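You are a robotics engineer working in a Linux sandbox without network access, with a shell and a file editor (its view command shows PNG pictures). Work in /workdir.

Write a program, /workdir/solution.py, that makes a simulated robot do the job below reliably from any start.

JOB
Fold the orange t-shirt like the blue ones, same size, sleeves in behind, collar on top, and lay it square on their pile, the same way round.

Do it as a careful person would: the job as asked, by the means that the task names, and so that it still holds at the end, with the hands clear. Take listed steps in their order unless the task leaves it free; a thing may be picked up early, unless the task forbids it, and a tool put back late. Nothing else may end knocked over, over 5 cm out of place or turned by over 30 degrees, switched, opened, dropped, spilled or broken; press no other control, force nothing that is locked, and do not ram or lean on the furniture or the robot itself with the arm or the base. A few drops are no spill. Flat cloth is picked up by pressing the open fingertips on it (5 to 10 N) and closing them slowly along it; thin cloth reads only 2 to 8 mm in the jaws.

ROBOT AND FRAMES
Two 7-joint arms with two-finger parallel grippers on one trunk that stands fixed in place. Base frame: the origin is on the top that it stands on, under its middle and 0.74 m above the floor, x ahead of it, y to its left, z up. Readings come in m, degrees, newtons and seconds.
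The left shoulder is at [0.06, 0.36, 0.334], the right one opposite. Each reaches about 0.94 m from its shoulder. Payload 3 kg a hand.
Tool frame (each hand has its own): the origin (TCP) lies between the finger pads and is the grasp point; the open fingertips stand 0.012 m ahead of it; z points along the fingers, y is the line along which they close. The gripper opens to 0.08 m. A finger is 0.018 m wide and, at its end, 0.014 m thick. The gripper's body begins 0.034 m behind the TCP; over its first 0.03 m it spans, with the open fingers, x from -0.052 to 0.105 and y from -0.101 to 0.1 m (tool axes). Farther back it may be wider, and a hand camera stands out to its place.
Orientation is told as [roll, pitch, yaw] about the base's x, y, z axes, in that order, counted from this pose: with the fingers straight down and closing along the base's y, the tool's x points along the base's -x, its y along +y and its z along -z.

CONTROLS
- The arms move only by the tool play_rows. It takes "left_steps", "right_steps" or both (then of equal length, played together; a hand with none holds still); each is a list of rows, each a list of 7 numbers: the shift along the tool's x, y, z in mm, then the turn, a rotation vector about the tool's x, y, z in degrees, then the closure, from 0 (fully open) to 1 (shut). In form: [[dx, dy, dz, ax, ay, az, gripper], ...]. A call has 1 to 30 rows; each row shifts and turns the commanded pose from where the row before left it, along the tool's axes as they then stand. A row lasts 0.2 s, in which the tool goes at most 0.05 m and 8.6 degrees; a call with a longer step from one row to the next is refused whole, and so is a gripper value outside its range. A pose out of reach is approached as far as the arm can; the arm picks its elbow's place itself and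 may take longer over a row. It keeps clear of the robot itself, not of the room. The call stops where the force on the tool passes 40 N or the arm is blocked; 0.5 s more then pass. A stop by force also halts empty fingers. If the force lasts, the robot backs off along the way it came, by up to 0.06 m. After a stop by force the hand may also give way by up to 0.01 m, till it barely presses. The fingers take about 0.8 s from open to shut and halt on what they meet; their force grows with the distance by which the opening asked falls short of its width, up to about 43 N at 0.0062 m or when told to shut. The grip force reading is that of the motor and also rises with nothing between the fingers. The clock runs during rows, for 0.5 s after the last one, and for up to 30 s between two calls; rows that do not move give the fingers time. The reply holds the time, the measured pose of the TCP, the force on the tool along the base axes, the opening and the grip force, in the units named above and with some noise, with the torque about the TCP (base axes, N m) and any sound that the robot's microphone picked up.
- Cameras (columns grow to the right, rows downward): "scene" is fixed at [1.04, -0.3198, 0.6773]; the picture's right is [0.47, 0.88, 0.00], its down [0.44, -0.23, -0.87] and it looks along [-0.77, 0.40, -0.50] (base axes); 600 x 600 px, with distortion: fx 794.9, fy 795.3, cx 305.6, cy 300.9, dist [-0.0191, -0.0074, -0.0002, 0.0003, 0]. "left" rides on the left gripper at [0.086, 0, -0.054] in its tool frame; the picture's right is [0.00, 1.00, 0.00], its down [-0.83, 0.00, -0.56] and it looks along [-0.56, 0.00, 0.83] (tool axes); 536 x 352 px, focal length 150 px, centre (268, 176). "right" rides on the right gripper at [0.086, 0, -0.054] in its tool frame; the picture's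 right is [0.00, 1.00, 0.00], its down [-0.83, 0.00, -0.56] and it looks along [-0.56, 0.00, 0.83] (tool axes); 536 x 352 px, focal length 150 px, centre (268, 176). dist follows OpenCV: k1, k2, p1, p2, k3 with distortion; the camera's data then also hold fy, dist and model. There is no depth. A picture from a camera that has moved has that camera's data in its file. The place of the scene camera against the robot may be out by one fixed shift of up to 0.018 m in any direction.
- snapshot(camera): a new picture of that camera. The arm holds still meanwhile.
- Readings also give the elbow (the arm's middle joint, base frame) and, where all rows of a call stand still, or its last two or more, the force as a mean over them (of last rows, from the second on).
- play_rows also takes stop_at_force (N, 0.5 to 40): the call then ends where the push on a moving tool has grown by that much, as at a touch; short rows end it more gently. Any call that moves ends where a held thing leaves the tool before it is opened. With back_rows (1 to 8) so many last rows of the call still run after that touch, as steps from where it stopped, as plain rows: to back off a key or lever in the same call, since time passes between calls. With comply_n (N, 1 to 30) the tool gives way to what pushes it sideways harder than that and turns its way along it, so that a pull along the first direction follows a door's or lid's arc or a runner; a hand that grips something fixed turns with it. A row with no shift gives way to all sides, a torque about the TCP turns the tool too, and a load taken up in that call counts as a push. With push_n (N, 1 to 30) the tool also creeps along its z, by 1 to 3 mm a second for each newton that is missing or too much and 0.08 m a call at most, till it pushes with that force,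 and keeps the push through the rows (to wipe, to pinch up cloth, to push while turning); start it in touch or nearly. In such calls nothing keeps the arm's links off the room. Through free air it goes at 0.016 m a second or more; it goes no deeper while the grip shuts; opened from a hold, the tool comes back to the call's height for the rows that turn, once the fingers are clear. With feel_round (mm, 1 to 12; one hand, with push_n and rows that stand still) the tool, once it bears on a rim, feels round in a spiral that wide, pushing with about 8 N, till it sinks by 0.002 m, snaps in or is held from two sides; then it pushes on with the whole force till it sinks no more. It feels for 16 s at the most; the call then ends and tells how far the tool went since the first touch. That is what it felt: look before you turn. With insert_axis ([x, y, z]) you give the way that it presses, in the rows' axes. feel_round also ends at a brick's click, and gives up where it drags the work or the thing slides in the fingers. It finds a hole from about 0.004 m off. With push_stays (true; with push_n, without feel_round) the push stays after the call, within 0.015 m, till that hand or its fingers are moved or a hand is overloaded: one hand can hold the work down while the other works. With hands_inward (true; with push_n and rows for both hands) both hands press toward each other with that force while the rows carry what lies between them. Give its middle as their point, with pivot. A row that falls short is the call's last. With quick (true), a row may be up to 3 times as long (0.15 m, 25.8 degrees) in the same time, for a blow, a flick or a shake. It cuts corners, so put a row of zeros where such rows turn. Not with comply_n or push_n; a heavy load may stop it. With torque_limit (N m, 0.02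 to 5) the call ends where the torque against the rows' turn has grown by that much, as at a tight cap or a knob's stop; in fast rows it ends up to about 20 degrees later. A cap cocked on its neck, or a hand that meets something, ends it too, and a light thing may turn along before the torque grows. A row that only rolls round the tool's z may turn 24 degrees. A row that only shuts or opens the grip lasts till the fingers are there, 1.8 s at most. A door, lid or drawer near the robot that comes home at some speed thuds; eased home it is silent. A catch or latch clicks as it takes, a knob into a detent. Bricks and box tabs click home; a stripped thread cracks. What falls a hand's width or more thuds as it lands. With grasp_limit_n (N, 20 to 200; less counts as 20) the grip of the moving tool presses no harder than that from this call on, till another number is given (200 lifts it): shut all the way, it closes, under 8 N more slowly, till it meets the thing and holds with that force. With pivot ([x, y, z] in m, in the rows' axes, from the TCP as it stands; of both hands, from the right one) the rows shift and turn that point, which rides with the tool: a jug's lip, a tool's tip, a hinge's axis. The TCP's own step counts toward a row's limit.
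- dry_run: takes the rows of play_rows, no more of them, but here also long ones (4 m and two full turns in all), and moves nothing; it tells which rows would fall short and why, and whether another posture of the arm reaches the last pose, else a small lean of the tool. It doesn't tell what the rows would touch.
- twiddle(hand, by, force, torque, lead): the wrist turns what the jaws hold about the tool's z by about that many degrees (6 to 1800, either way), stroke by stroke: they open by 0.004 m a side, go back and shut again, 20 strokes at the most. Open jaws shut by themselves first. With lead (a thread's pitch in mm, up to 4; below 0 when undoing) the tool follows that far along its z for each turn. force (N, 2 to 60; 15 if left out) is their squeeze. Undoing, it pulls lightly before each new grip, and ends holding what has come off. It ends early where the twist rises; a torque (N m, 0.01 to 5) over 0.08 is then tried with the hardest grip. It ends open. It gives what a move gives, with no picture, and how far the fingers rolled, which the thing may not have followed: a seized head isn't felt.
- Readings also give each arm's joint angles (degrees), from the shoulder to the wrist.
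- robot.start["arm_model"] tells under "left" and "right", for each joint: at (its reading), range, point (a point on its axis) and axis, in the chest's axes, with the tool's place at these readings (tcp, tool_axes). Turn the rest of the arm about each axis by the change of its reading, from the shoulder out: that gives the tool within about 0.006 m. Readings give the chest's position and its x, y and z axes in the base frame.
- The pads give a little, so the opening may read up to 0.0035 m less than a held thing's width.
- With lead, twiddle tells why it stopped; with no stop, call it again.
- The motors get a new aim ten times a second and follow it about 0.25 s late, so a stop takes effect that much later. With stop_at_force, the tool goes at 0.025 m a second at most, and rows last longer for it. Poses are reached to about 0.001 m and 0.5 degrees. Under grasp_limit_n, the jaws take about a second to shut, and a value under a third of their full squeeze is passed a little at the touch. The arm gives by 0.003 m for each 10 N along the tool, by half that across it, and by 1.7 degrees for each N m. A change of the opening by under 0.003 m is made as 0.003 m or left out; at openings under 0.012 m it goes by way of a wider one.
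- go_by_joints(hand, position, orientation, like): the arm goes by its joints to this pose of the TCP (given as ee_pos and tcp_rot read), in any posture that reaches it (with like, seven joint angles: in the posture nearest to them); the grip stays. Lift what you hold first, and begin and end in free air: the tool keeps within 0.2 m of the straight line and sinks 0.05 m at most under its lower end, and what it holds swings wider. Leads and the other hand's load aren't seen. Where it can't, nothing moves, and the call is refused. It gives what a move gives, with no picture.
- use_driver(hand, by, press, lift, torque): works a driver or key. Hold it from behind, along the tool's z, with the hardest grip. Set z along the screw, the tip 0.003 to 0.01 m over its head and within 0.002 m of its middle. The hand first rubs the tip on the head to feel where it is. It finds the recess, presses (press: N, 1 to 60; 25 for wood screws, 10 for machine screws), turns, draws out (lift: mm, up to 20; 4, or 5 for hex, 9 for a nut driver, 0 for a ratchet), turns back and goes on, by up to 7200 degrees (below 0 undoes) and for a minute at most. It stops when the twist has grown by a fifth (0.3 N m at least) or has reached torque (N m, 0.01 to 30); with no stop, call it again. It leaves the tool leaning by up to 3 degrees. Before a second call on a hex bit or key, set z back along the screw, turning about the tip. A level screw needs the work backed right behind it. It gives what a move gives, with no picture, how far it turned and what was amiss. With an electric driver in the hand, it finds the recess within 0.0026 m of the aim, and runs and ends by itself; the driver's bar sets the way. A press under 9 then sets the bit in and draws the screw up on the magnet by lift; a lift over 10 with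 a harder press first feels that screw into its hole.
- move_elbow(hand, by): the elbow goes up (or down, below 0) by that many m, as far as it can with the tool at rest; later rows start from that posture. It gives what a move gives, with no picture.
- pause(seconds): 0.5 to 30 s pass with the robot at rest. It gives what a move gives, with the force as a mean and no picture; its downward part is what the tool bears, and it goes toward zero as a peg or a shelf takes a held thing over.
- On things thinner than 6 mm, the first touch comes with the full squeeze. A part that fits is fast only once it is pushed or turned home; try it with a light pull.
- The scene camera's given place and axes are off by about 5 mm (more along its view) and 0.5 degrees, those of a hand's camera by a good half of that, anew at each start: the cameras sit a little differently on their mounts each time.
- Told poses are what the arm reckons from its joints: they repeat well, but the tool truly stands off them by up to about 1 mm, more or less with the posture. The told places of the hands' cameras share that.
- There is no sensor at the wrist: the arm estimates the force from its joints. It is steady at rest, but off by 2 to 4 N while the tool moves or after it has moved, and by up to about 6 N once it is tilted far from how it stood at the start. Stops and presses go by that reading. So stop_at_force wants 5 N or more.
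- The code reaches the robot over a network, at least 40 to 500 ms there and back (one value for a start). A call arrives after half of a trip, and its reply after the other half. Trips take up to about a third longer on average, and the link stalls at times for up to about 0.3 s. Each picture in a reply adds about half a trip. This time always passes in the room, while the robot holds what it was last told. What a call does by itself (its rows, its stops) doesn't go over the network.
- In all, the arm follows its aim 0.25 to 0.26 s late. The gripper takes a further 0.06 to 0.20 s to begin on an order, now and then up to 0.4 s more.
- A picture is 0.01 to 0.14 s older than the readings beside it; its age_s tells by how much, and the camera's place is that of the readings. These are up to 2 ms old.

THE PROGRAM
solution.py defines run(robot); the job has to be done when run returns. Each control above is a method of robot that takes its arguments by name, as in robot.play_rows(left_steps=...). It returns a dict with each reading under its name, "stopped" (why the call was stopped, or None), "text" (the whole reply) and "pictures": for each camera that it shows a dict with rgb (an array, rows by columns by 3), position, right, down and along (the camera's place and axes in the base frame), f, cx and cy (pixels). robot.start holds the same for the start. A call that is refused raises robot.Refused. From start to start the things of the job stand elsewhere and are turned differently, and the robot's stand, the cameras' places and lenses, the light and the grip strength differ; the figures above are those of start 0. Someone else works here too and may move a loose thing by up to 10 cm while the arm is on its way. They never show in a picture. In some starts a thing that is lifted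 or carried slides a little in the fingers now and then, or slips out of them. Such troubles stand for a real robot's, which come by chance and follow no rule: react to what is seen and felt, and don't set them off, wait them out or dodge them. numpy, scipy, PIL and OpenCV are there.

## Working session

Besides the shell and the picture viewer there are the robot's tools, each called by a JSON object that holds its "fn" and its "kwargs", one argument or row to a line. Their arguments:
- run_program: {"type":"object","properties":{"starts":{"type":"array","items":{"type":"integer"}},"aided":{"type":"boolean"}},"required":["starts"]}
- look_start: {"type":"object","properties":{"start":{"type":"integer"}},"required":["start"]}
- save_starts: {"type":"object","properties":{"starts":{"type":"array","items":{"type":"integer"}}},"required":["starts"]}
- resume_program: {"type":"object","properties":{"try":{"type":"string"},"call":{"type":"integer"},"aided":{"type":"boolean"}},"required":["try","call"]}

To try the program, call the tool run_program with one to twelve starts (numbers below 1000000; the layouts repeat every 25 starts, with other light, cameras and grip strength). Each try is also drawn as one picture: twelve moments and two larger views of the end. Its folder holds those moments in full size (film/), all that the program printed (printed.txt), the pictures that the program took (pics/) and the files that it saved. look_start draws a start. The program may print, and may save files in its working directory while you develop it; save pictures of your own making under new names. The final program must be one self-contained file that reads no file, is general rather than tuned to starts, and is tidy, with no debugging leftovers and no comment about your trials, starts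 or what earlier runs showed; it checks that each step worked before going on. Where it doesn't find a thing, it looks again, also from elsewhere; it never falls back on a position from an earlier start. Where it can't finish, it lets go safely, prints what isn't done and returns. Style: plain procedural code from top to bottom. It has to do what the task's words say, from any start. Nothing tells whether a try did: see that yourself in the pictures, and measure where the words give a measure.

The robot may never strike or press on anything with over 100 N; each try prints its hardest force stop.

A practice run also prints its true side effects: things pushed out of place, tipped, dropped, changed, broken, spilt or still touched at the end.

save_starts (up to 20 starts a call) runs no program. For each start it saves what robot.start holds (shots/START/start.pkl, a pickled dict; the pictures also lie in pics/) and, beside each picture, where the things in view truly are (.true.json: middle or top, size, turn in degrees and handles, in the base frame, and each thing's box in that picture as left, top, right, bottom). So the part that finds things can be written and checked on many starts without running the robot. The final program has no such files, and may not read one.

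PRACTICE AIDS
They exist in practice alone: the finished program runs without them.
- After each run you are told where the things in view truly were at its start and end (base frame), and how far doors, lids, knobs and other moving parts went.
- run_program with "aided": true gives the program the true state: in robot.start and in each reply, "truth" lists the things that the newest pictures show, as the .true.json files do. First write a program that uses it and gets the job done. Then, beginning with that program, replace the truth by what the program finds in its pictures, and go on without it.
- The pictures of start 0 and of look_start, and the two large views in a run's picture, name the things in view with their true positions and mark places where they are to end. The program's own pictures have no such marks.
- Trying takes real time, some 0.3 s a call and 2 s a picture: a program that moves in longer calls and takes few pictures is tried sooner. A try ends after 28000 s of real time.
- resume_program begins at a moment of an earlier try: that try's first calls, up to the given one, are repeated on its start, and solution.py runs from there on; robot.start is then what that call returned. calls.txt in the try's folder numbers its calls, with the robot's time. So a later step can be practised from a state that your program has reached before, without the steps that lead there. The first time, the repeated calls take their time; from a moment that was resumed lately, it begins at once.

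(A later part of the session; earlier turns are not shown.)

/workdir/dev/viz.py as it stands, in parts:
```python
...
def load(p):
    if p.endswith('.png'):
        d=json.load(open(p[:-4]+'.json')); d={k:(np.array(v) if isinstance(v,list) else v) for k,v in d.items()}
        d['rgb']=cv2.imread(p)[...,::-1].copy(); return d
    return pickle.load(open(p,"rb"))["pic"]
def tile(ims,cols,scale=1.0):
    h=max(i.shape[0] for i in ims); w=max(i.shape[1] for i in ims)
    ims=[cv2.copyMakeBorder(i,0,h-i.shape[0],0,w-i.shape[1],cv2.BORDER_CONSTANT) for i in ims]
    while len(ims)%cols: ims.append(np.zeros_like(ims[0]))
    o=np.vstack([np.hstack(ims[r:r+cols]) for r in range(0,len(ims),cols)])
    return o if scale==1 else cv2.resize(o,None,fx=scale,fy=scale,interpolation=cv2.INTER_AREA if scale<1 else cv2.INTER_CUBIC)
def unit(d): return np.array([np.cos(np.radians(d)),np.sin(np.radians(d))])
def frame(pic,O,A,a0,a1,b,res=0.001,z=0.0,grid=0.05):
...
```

```bash
cd /workdir; cat > dev/sheet.py <<'EOF'
import sys,os,re
sys.path.insert(0,'/workdir/dev')
from viz import *
# usage: sheet.py run tagregex res [maxcols] [starts...]  -> my/a.png ; one row per start; table frame (up = away from edge, right = +u)
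run,rx,res=sys.argv[1],sys.argv[2],float(sys.argv[3]); mc=int(sys.argv[4]) if len(sys.argv)>4 else 4
u0,u1,v0,v1=[float(x) for x in os.environ.get('WIN','0.0,0.66,-0.43,0.15').split(',')]
dirs=[f'/workdir/runs/{run}_start{s}' for s in sys.argv[5:]] or sorted(glob.glob(f'/workdir/runs/{run}_start*'),key=lambda d:int(d.split('start')[-1]))
ims=[]
for d in dirs:
    fs=[f for f in sorted(glob.glob(d+'/v*.pkl')) if re.search(rx,os.path.basename(f))]
    sel=os.environ.get('SEL')
    if sel: fs=eval('fs[%s]'%sel)
    row=[]
    for f in fs:
        p=load(f); w=int((u1-u0)/res)
        if 'raw' in f or 'scene' in f:
            im=p['rgb'][...,::-1]; im=cv2.resize(im,(w,int(w*im.shape[0]/im.shape[1])),interpolation=cv2.INTER_AREA)
        else:
            O=(u0+u1)/2*unit(45); im=frame(p,O,135,v0,v1,(u1-u0)/2,res,float(os.environ.get('Z',0.004)),0)
            for gu in np.arange(np.ceil(u0/0.1)*0.1,u1,0.1):
                for gv in np.arange(np.ceil(v0/0.1)*0.1,v1,0.1):
                    cv2.drawMarker(im,(int(round((gu-u0)/res)),int(round((v1-gv)/res))),(255,255,255),cv2.MARKER_CROSS,5,1)
        im=np.ascontiguousarray(im); cv2.putText(im,d.split('_')[-1][5:]+' '+os.path.basename(f)[1:-4],(4,14),0,0.45,(255,255,255),1); row.append(im)
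    if not os.environ.get('FLOW') and row:
        while len(row)%mc: row.append(np.zeros_like(row[0]))
    ims+=row
cv2.imwrite('/workdir/my/a.png',tile(ims,mc))
EOF
SEL=1: python3 dev/sheet.py 030 spread 0.0022 5; for s in 18 1; do echo == $s; cut -c1-330 runs/030_start$s/log.txt | grep -v -e "^pile end" -e "^photo" | sed -n '4,200p' | grep -v "^move.*\[\]$" | head -42; done
```

```text
== 18
pile [0.472, 0.181, 131.186] 0.212 0.178
flat fit [0.179, -0.176, 81.928, 0.945, 0.932] 0.0 81.158
shirt 0.034 None [0.179, -0.176, 81.928] 0.0
choices [0.262, 0.134, -0.118, 0.212, 0.132] [0.241, 0.134, -0.118, 0.272, 0.08] [0.237, 0.262, -0.1, 0.212, 0.132]
spots [0.212, 0.11] [0.139, -0.098] 72.672 0.35
dry left hand would fall short: row 5, 6, 7 (row 5: the arm would meet the other arm; short by 0.066 m and 4.0 degrees; another posture of the arm reaches the last pose)
dry left hand would fall short: row 5, 6, 7, 8 (row 5: the arm would meet the other arm; short by 0.038 m and 2.0 degrees; another posture of the arm reaches the last pose)
dry left hand would fall short: row 5, 6, 7, 8 (row 5: the arm would meet the other arm; short by 0.038 m and 2.0 degrees; another posture of the arm reaches the last pose)
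dry left hand would fall short: row 5, 6 (row 5: the arm would meet the other arm; short by 0.019 m and 1.0 degrees; another posture of the arm reaches the last pose)
right hand would fall short: row 6 (row 6: the arm would meet the o
dry left hand would fall short: row 5, 6, 7 (row 5: the arm would meet the other arm; short by 0.085 m and 6.0 degrees; another posture of the arm reaches the last pose)
right hand would fall short: row 7 (row 7: the arm would meet th
dry left hand would fall short: row 5, 6, 7, 8, 9 (row 5: the arm would meet the other arm; short by 0.019 m and 2.0 degrees; another posture of the arm reaches the last pose)
dry every row is in reach
still there left 0.906
still there right 0.9
move t 22.0 ('l', [0.2129, 0.1089, 0.0151], [-107.0, -6.0, -19.0], [-1.1, 0.0, 1.7], 0.0376) ('r', [0.1392, -0.0971, 0.0138], [73.0, 0.0, 0.0], [-0.4, -0.5, 0.8], 0.0044) elb 0.05/0.08 ['stopped in row 1 (left hand): the force on the tool passed its limit at 40 N (the readings are from after the stop); the commanded pose is now 
move t 23.1 ('l', [0.2128, 0.1089, 0.0148], [-135.0, 0.0, 0.0], [-0.4, 1.7, 16.1], 0.0416) ('r', [0.1391, -0.0972, 0.0138], [45.0, 0.0, 0.0], [-0.2, -0.4, 0.2], 0.0044) elb 0.05/0.38 ['stopped in row 1 (left hand): the force on the tool passed its limit at 40 N (the readings are from after the stop); the commanded pose is now th
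pull 0.23 1.717
pull 0.246 2.566
pull 0.262 3.98
pull 0.278 5.394
pull 0.294 11.829
move t 36.4 ('l', [0.5391, 0.0805, 0.0535], [-135.0, 0.0, 0.0], [-1.6, -0.6, 3.8], 0.0048) ('r', [0.3374, -0.1202, 0.054], [45.0, 0.0, 0.0], [2.8, 0.2, -0.1], 0.004) elb -0.00/-0.05 ['stopped in row 18 (left hand): the force on the tool passed its limit at 40 N (the readings are from after the stop); the commanded pose is now th
flat fit [0.232, 0.186, 309.27, 0.93, 0.9] 0.302 14.529
shirt 0.086 [0.395, -0.041] [0.232, 0.186, 309.27] 0.302
choices [1.93, 0.144, 0.098, 0.358, 0.246] [1.808, 0.162, 0.056, 0.358, 0.246] [0.421, 0.144, 0.098, 0.564, 0.07]
spots [0.345, 0.227] [0.161, 0.11] 34.667 0.41
dry every row is in reach
still there left 0.753
still there right 0.952
move t 48.1 ('l', [0.3459, 0.2278, 0.0574], [-145.0, 16.0, 11.0], [0.0, -0.1, 3.5], 0.0548) ('r', [0.1606, 0.1096, 0.0294], [35.0, 0.0, 0.0], [-0.1, 0.0, -0.7], 0.0552) elb 0.14/0.14 ['stopped in row 4 (left hand): the force on the tool passed its limit at 40 N (the readings are from after the stop); the commanded pose is now th
move t 49.1 ('l', [0.3475, 0.2259, 0.0531], [-145.0, 16.0, 11.0], [0.2, -0.1, 0.8], 0.0548) ('r', [0.1605, 0.1095, 0.0216], [35.0, 0.0, 0.0], [2.5, -1.0, -1.1], 0.0552) elb 0.13/0.12 ['stopped in row 2 (left hand): the force on the tool passed its limit at 71 N (the readings are from after the stop); the commanded pose is now th
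pull 0.229 1.556
pull 0.245 5.374
pull 0.261 11.667
move t 74.4 ('l', [0.544, 0.0491, 0.0358], [-135.0, 0.0, 0.0], [-1.6, -2.2, 0.4], 0.002) ('r', [0.3657, -0.1243, 0.0319], [45.0, 0.0, 0.0], [1.0, 2.1, -0.5], 0.0036) elb -0.03/-0.05 ['heard: thud', 'stopped in row 20 (left hand): the force on the tool passed its limit at 40 N (the readings are from after the stop); the commanded
flat fit [0.484, -0.062, 137.351, 0.995, 0.922] 0.946 2.236
shirt 0.126 None [0.484, -0.062, 137.351] 0.946
== 1
pile [0.493, 0.165, 138.814] 0.217 0.183
flat fit [0.394, 0.136, 211.409, 0.939, 0.928] 0.0 82.024
shirt 0.034 None [0.394, 0.136, 211.409] 0.0
choices [0.262, 0.174, -0.062, 0.278, 0.178] [0.24, 0.174, -0.062, 0.33, 0.12] [0.237, 0.298, -0.058, 0.278, 0.178]
spots [0.273, 0.157] [0.182, -0.043] 66.571 0.35
dry every row is in reach
still there left 0.946
still there right 0.898
pull 0.231 -2.684
pull 0.247 -1.282
pull 0.263 0.712
pull 0.279 1.608
pull 0.295 6.303
flat fit [0.506, -0.103, 141.424, 0.93, 0.9] 0.272 25.027
shirt 0.074 [0.405, -0.065] [0.506, -0.103, 141.424] 0.272
choices [0.416, 0.176, 0.106, 0.584, 0.026] [0.407, 0.176, 0.106, 0.578, 0.042] [0.386, 0.198, 0.034, 0.584, 0.026]
spots [0.184, 0.086] [0.389, -0.165] 126.995 0.35
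dry every row is in reach
still there left 0.906
still there right 0.544
pull 0.335 1.791
pull 0.351 2.697
pull 0.367 2.283
pull 0.383 5.157
pull 0.399 6.834
flat fit [0.297, -0.123, 53.822, 0.93, 0.9] 0.327 19.209
shirt 0.08 None [0.297, -0.123, 53.822] 0.327
```

View /workdir/my/a.png

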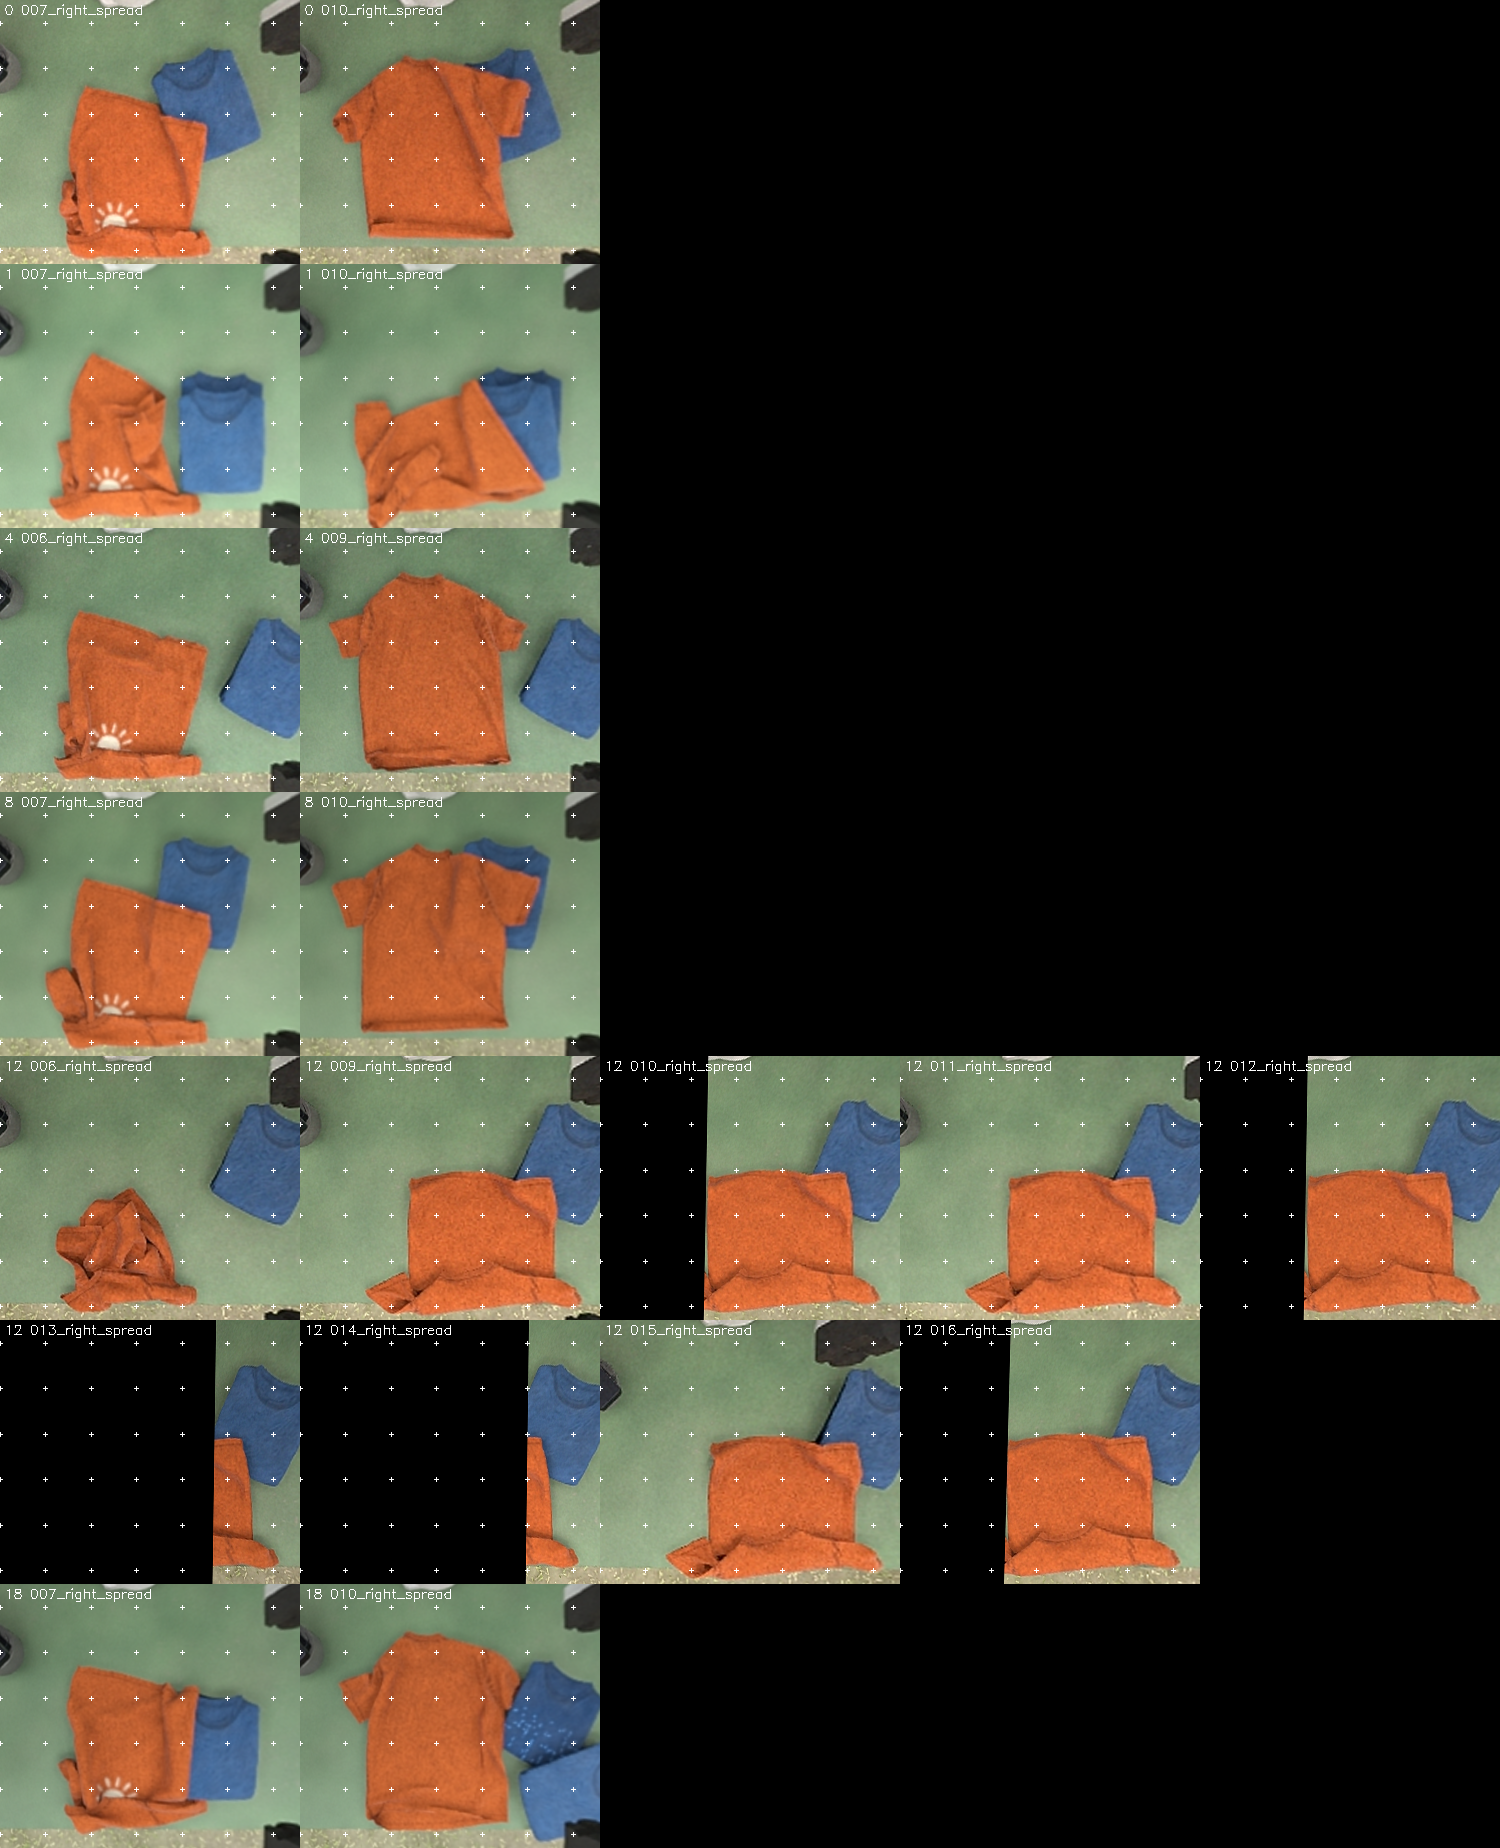

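```bash
cd /workdir; cut -c1-300 runs/030_start12/log.txt | grep -v -e "^pile end" -e "^photo" | sed -n '8,36p'; echo; grep -n -B3 -A3 "stopped" runs/030_start8/log.txt | cut -c1-420
```

```text
choices [0.27, 0.17, -0.076, 0.206, 0.192] [0.267, 0.17, -0.076, 0.19, 0.19] [0.251, 0.17, -0.076, 0.27, 0.154]
spots [0.204, 0.171] [0.174, -0.055] 82.349 0.35
dry left hand would fall short: row 6, 7, 8 (row 6: the arm would meet the other arm; short by 0.039 m and 3.0 degrees; another posture of the arm reaches the last pose)
right hand would fall short: row 8 (row 8: the arm would meet th
dry left hand would fall short: row 5, 6, 7, 8, 9 (row 5: the arm would meet the other arm; short by 0.018 m and 1.0 degrees; another posture of the arm reaches the last pose)
dry left hand would fall short: row 7, 8, 9 (row 7: joint 2, 4 at its end (1 is at the shoulder); short by 0.021 m and 0.0 degrees; another posture of the arm reaches the last pose)
dry left hand would fall short: row 5 (row 5: the arm would meet the other arm; short by 0.058 m and 5.0 degrees; another posture of the arm reaches the last pose)
right hand would fall short: row 5 (row 5: the arm would meet the othe
dry left hand would fall short: row 7, 8, 9 (row 7: the arm would meet the robot's body; short by 0.055 m and 0.0 degrees; another posture of the arm reaches the last pose)
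dry every row is in reach
move t 11.4 ('l', [0.3705, 0.2832, 0.2534], [-95.0, -1.0, -6.0], [-0.1, -1.1, 0.1], 0.066) ('r', [0.253, 0.021, 0.2922], [66.0, 7.0, 12.0], [0.6, 1.7, 0.6], 0.065) elb 0.42/0.44 []
move t 12.8 ('l', [0.3045, 0.2384, 0.2322], [-96.0, -1.0, -7.0], [0.7, -1.1, 2.0], 0.0628) ('r', [0.2215, -0.0092, 0.255], [73.0, 5.0, 11.0], [-0.1, 0.8, 0.7], 0.061) elb 0.48/0.51 []
ELBOW [-0.092, 0.403, 0.6199] [21.3, -43.3, 10.5, 172.1, 0.2, 53.5, -67.1]
SKIP stage for elbow
move t 16.3 ('l', [0.205, 0.1703, 0.1096], [-98.0, -1.0, -10.0], [-0.4, -1.8, 1.2], 0.0548) ('r', [0.1739, -0.0556, 0.1108], [82.0, 1.0, 10.0], [-0.2, 1.4, 0.0], 0.054) elb 0.52/0.34 []
still there left 0.844
still there right 0.785
move t 17.8 ('l', [0.2047, 0.171, 0.0291], [-98.0, -1.0, -10.0], [-1.6, -0.4, 1.3], 0.0548) ('r', [0.1739, -0.0562, 0.0298], [82.0, 1.0, 10.0], [0.2, 0.1, 0.6], 0.054) elb 0.45/0.12 []
move t 18.8 ('l', [0.2049, 0.1705, 0.0179], [-98.0, -1.0, -10.0], [-1.0, -0.6, 0.8], 0.0548) ('r', [0.1741, -0.0555, 0.0178], [82.0, 1.0, 10.0], [0.8, 0.3, 0.1], 0.054) elb 0.44/0.09 []
move t 19.5 ('l', [0.205, 0.1707, 0.0164], [-98.0, -1.0, -10.0], [-1.1, -0.2, 3.6], 0.0548) ('r', [0.1741, -0.0562, 0.0158], [82.0, 1.0, 10.0], [1.6, 0.4, 0.1], 0.054) elb 0.44/0.09 []
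move t 20.3 ('l', [0.2053, 0.1705, 0.0159], [-98.0, -1.0, -10.0], [-2.2, 0.3, 7.4], 0.0546) ('r', [0.174, -0.0561, 0.014], [82.0, 1.0, 10.0], [2.2, 0.3, 0.1], 0.054) elb 0.44/0.09 []
move t 22.0 ('l', [0.2055, 0.17, 0.0159], [-98.0, -1.0, -10.0], [-0.2, -0.8, 7.3], 0.0048) ('r', [0.1741, -0.0562, 0.0139], [82.0, 1.0, 10.0], [1.9, 0.4, 0.0], 0.0032) elb 0.44/0.09 []
move t 22.9 ('l', [0.2041, 0.1705, 0.0472], [-98.0, -1.0, -10.0], [-0.4, -1.7, 1.5], 0.0048) ('r', [0.1736, -0.0559, 0.0474], [82.0, 1.0, 10.0], [0.9, 0.9, -0.5], 0.0032) elb 0.47/0.17 []
ELBOW [-0.0202, 0.2201, 0.618] [-32.2, -21.0, 112.6, 172.6, 61.9, 18.6, -79.5]
move t 26.9 ('l', [0.2054, 0.1719, 0.1493], [-98.0, -1.0, -10.0], [-0.2, -2.0, -0.3], 0.0048) ('r', [0.1745, -0.0563, 0.1501], [82.0, 1.0, 10.0], [-0.2, 0.5, -1.2], 0.0032) elb 0.54/0.44 []
SKIP stage for elbow
ELBOW [-0.243, 0.2931, 0.436] [2.7, -73.8, 79.6, 173.6, 67.3, 75.8, -85.9]
SKIP stage for elbow
ELBOW [-0.243, 0.2931, 0.436] [2.7, -73.8, 79.6, 173.6, 67.3, 75.8, -85.9]

25-move t 19.6 ('l', [0.2754, 0.0916, 0.031], [-105.0, 0.0, 0.0], [-1.1, -0.2, 1.1], 0.054) ('r', [0.2183, -0.1207, 0.0298], [75.0, 5.0, 19.0], [0.5, -1.8, -0.3], 0.054) elb 0.07/0.07 []
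26-move t 20.7 ('l', [0.2752, 0.0918, 0.0183], [-105.0, 0.0, 0.0], [-1.8, 0.5, 3.9], 0.054) ('r', [0.2179, -0.1213, 0.0182], [75.0, 5.0, 19.0], [0.3, -0.8, 0.1], 0.054) elb 0.05/0.05 []
27-move t 21.6 ('l', [0.2753, 0.0917, 0.0167], [-105.0, 0.0, 0.0], [-1.5, -0.2, 4.7], 0.054) ('r', [0.218, -0.1212, 0.0159], [75.0, 5.0, 19.0], [0.4, -1.0, 0.8], 0.054) elb 0.05/0.05 []
28:move t 22.7 ('l', [0.2752, 0.0914, 0.016], [-105.0, 0.0, 0.0], [-1.5, 0.0, 2.8], 0.054) ('r', [0.2181, -0.1213, 0.015], [75.0, 5.0, 19.0], [0.4, -1.1, -0.8], 0.054) elb 0.05/0.05 ['stopped in row 1 (right hand): the force on the tool passed its limit at 40 N (the readings are from after the stop); the commanded pose is now the measured one']
29-move t 28.4 ('l', [0.2752, 0.0911, 0.0162], [-105.0, -0.0, -0.0], [-1.6, 0.7, 3.3], 0.0065) ('r', [0.2181, -0.1212, 0.0152], [75.0, 5.0, 19.0], [0.4, -1.0, -1.0], 0.0043) elb 0.05/0.05 []
30-move t 31.4 ('l', [0.4197, 0.1505, 0.4004], [-135.0, 0.0, 0.0], [-2.1, -0.9, -1.8], 0.0065) ('r', [0.2676, -0.0027, 0.4003], [45.0, 0.0, 0.0], [0.4, -1.3, -2.4], 0.0043) elb 0.38/0.38 []
31-move t 32.3 ('l', [0.4254, 0.1554, 0.3999], [-135.0, 0.0, 0.0], [-2.7, -1.5, -0.4], 0.0065) ('r', [0.2619, -0.0079, 0.3998], [45.0, 0.0, 0.0], [2.1, -0.1, -1.2], 0.0043) elb 0.37/0.38 []
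```

View /workdir/runs/030_start12/film.png

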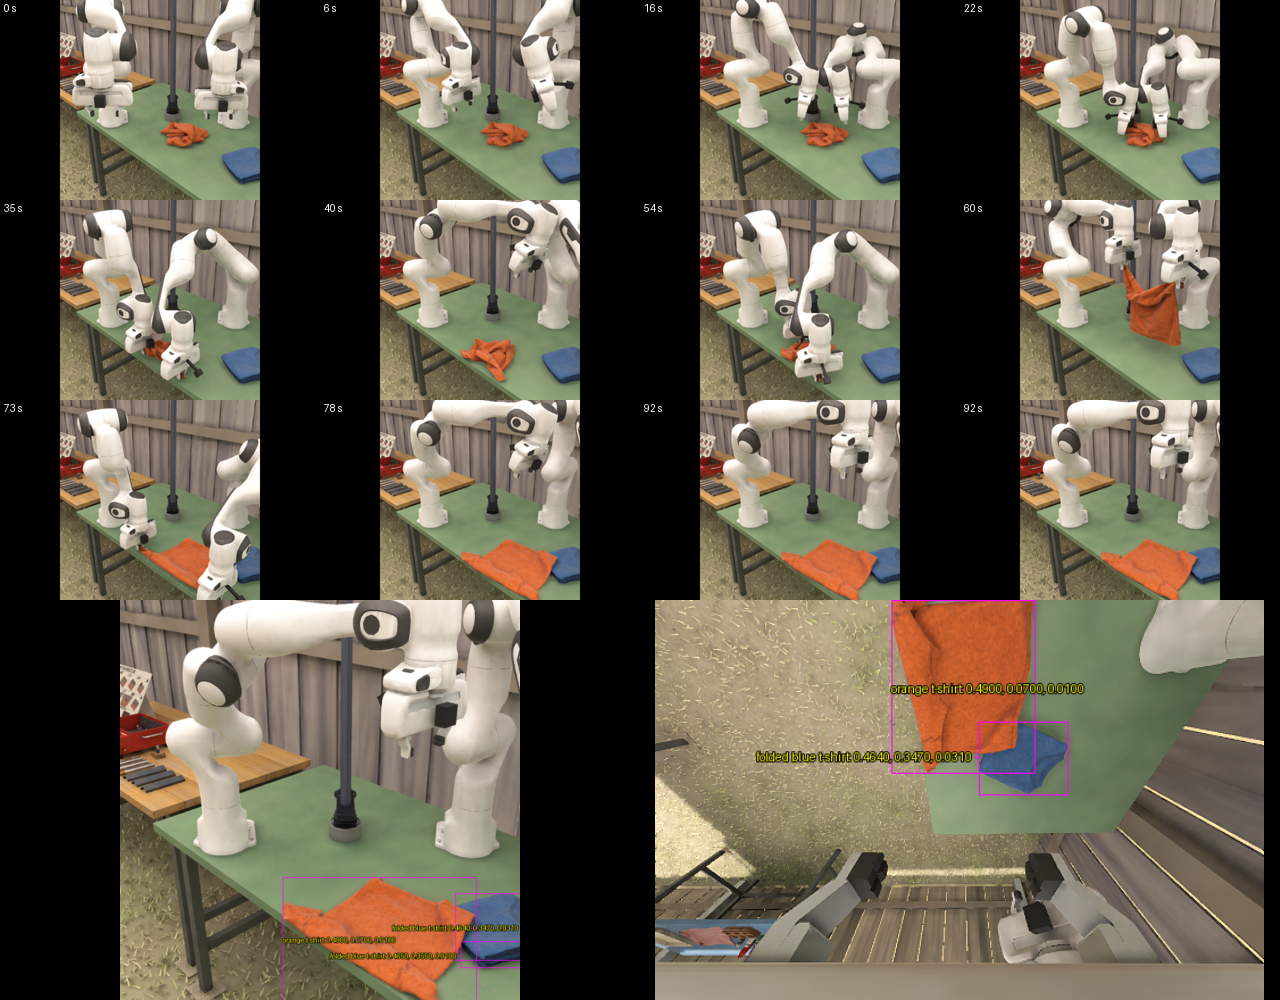

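```bash
cd /workdir; WIN=0.02,0.56,-0.42,0.1 SEL=-1: FLOW=1 python3 dev/sheet.py 030 spread 0.0011 3 0 4 8; grep -h -e "^flat fit" -e "^pull" runs/030_start{0,4,8}/log.txt | tr '\n' ';'
```

```text
flat fit [0.227, -0.227, 87.192, 0.944, 0.93] 0.0 80.032;pull 0.234 2.525;pull 0.25 2.667;pull 0.266 4.505;pull 0.282 6.132;flat fit [0.502, -0.095, 135.485, 0.93, 0.9] 0.703 10.235;pull 0.235 1.111;pull 0.251 0.546;pull 0.267 2.525;pull 0.283 2.031;pull 0.299 9.526;flat fit [0.474, -0.056, 136.833, 0.93, 0.953] 0.842 2.977;flat fit [0.512, 0.129, 210.612, 0.938, 0.925] 0.0 79.891;pull 0.235 2.333;pull 0.251 2.616;pull 0.267 1.485;pull 0.283 4.738;pull 0.299 6.223;flat fit [0.483, -0.095, 134.805, 0.93, 0.9] 0.649 11.569;pull 0.258 -0.374;pull 0.274 1.041;pull 0.29 7.546;flat fit [0.475, -0.053, 139.121, 0.977, 0.98] 0.98 1.414;flat fit [0.271, -0.19, 92.34, 0.943, 0.931] 0.0 81.072;pull 0.231 2.899;pull 0.247 2.333;pull 0.263 1.838;pull 0.279 3.748;pull 0.295 7.566;flat fit [0.269, 0.181, 304.569, 0.93, 0.9] 0.564 11.907;pull 0.24 1.748;pull 0.256 0.97;pull 0.272 3.02;pull 0.288 7.97;flat fit [0.472, -0.058, 136.51, 0.93, 0.982] 0.955 1.166;
```

View /workdir/my/a.png

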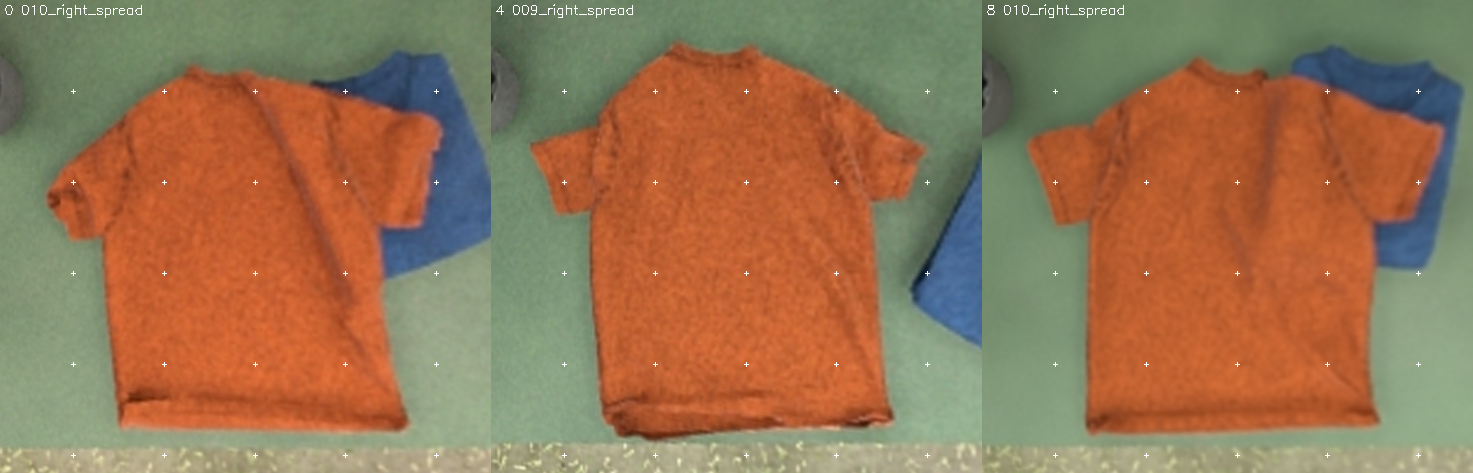

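```bash
cd /workdir/src; ls; grep -h "^move" ../runs/030_start4/log.txt | tail -22 | cut -c1-210
```

```text
build.sh
p0_head.py
p1_see.py
p2_move.py
p3_spread.py
p9_run.py
t_fit.py
t_see.py
move t 29.5 ('l', [0.4301, 0.1652, 0.3996], [-135.0, 0.0, 0.0], [-1.6, 0.9, -0.6], 0.0051) ('r', [0.2525, -0.0131, 0.4011], [45.0, 0.0, 0.0], [4.1, 0.0, -2.8], 0.0041) elb 0.37/0.38 []
move t 30.7 ('l', [0.4359, 0.1699, 0.3997], [-135.0, 0.0, 0.0], [-1.2, -0.2, -0.8], 0.0051) ('r', [0.2471, -0.0185, 0.4003], [45.0, 0.0, 0.0], [1.7, 0.1, -2.3], 0.0041) elb 0.37/0.38 []
move t 31.9 ('l', [0.4414, 0.1755, 0.3997], [-135.0, 0.0, 0.0], [-3.0, -0.3, -0.6], 0.0051) ('r', [0.2413, -0.0244, 0.4009], [45.0, 0.0, 0.0], [4.1, 0.4, -3.0], 0.0041) elb 0.36/0.37 []
move t 33.0 ('l', [0.4463, 0.1816, 0.4001], [-135.0, 0.0, 0.0], [-4.6, -0.8, -1.5], 0.0051) ('r', [0.2358, -0.0296, 0.4005], [45.0, 0.0, 0.0], [3.9, 0.6, -0.7], 0.0041) elb 0.36/0.37 []
move t 35.0 ('l', [0.3061, 0.3164, 0.3898], [-135.0, 32.0, -6.0], [-2.2, 0.1, -0.6], 0.0049) ('r', [0.1006, 0.1111, 0.3905], [45.0, 0.0, 0.0], [5.5, 1.5, -0.9], 0.0041) elb 0.43/0.42 []
move t 39.7 ('l', [0.5598, 0.0618, 0.0207], [-135.0, 0.0, 0.0], [-2.6, 0.7, 0.5], 0.0049) ('r', [0.3546, -0.1434, 0.0222], [45.0, 0.0, 0.0], [2.6, -0.9, -1.0], 0.0041) elb -0.04/-0.05 []
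move t 41.5 ('l', [0.56, 0.0625, 0.021], [-135.0, 0.0, 0.0], [-1.5, 1.6, 0.5], 0.0502) ('r', [0.3545, -0.1434, 0.0219], [45.0, 0.0, 0.0], [1.1, -0.7, -1.4], 0.0502) elb -0.04/-0.05 []
move t 45.8 ('l', [0.5929, 0.4531, 0.3304], [-90.0, 0.0, 0.0], [-1.1, 1.8, -0.3], 0.0801) ('r', [0.3602, 0.1374, 0.4215], [45.0, 14.0, 14.0], [1.1, 0.0, -1.9], 0.0801) elb 0.24/0.24 []
move t 51.2 ('l', [0.3822, 0.2306, 0.1109], [-151.0, 0.0, 0.0], [-1.8, 0.7, 1.6], 0.0551) ('r', [0.1662, 0.1091, 0.1114], [29.0, 0.0, 0.0], [2.9, -0.3, 0.1], 0.0551) elb 0.22/0.22 []
move t 54.5 ('l', [0.3819, 0.2307, 0.0299], [-151.0, 0.0, 0.0], [-0.3, 1.0, 0.8], 0.0551) ('r', [0.1668, 0.1093, 0.0305], [29.0, 0.0, 0.0], [-0.2, -1.5, -2.4], 0.0551) elb 0.09/0.09 []
move t 55.9 ('l', [0.3819, 0.2308, 0.018], [-151.0, 0.0, 0.0], [-0.3, 1.5, 0.7], 0.0551) ('r', [0.167, 0.1097, 0.0193], [29.0, 0.0, 0.0], [1.5, 0.1, -1.3], 0.0551) elb 0.07/0.07 []
move t 57.1 ('l', [0.3818, 0.2307, 0.0164], [-151.0, 0.0, 0.0], [-0.6, 2.1, 1.1], 0.0551) ('r', [0.167, 0.1096, 0.0171], [29.0, 0.0, 0.0], [2.3, -1.3, -1.4], 0.0551) elb 0.07/0.07 []
move t 58.3 ('l', [0.3819, 0.2308, 0.0152], [-151.0, 0.0, 0.0], [-1.4, 2.6, 4.1], 0.0547) ('r', [0.167, 0.1098, 0.0155], [29.0, 0.0, 0.0], [0.2, -2.9, -1.0], 0.0551) elb 0.07/0.06 []
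move t 60.2 ('l', [0.382, 0.2308, 0.0153], [-151.0, 0.0, 0.0], [-1.5, 0.5, 3.6], 0.0036) ('r', [0.1667, 0.1095, 0.0157], [29.0, 0.0, 0.0], [1.3, -1.9, -0.1], 0.0032) elb 0.07/0.06 []
move t 63.6 ('l', [0.4264, 0.1617, 0.4607], [-135.0, 0.0, 0.0], [-1.9, 2.3, -0.9], 0.0034) ('r', [0.2558, -0.0104, 0.4612], [45.0, 0.0, 0.0], [1.1, 2.2, -0.1], 0.0032) elb 0.38/0.39 []
move t 64.8 ('l', [0.4322, 0.1677, 0.4602], [-135.0, 0.0, 0.0], [-1.3, 0.9, -1.0], 0.0034) ('r', [0.2498, -0.0147, 0.461], [45.0, 0.0, 0.0], [2.3, -0.4, -2.8], 0.0032) elb 0.38/0.38 []
move t 66.0 ('l', [0.4377, 0.1734, 0.4599], [-135.0, 0.0, 0.0], [-1.1, 0.2, -0.7], 0.0034) ('r', [0.2443, -0.0204, 0.4616], [45.0, 0.0, 0.0], [3.0, 0.4, -2.0], 0.0032) elb 0.37/0.38 []
move t 67.2 ('l', [0.4431, 0.1785, 0.4605], [-135.0, 0.0, 0.0], [-4.5, -1.4, -0.9], 0.0034) ('r', [0.239, -0.0265, 0.4611], [45.0, 0.0, 0.0], [3.9, 3.7, -0.2], 0.0032) elb 0.37/0.37 []
move t 69.4 ('l', [0.2602, 0.3565, 0.4509], [-135.0, 42.0, -1.0], [-0.6, 0.4, 0.2], 0.0032) ('r', [0.0615, 0.156, 0.4515], [45.0, 0.0, 0.0], [3.1, 1.0, -3.5], 0.0032) elb 0.46/0.42 []
move t 74.6 ('l', [0.5565, 0.0582, 0.0209], [-135.0, 0.0, 0.0], [-2.5, 1.2, 0.4], 0.0032) ('r', [0.358, -0.1404, 0.0227], [45.0, 0.0, 0.0], [1.4, 1.8, -1.0], 0.0034) elb -0.04/-0.05 []
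move t 76.4 ('l', [0.557, 0.0595, 0.0214], [-135.0, 0.0, 0.0], [-1.5, 1.7, -0.1], 0.0496) ('r', [0.3578, -0.1403, 0.0226], [45.0, 0.0, 0.0], [1.2, 0.7, -2.0], 0.0503) elb -0.04/-0.05 []
move t 80.1 ('l', [0.5919, 0.4551, 0.3308], [-90.0, 0.0, 0.0], [-0.3, 0.8, 0.6], 0.0801) ('r', [0.3602, 0.1381, 0.4217], [45.0, 14.0, 14.0], [3.1, -1.5, -0.5], 0.0801) elb 0.24/0.24 []
```

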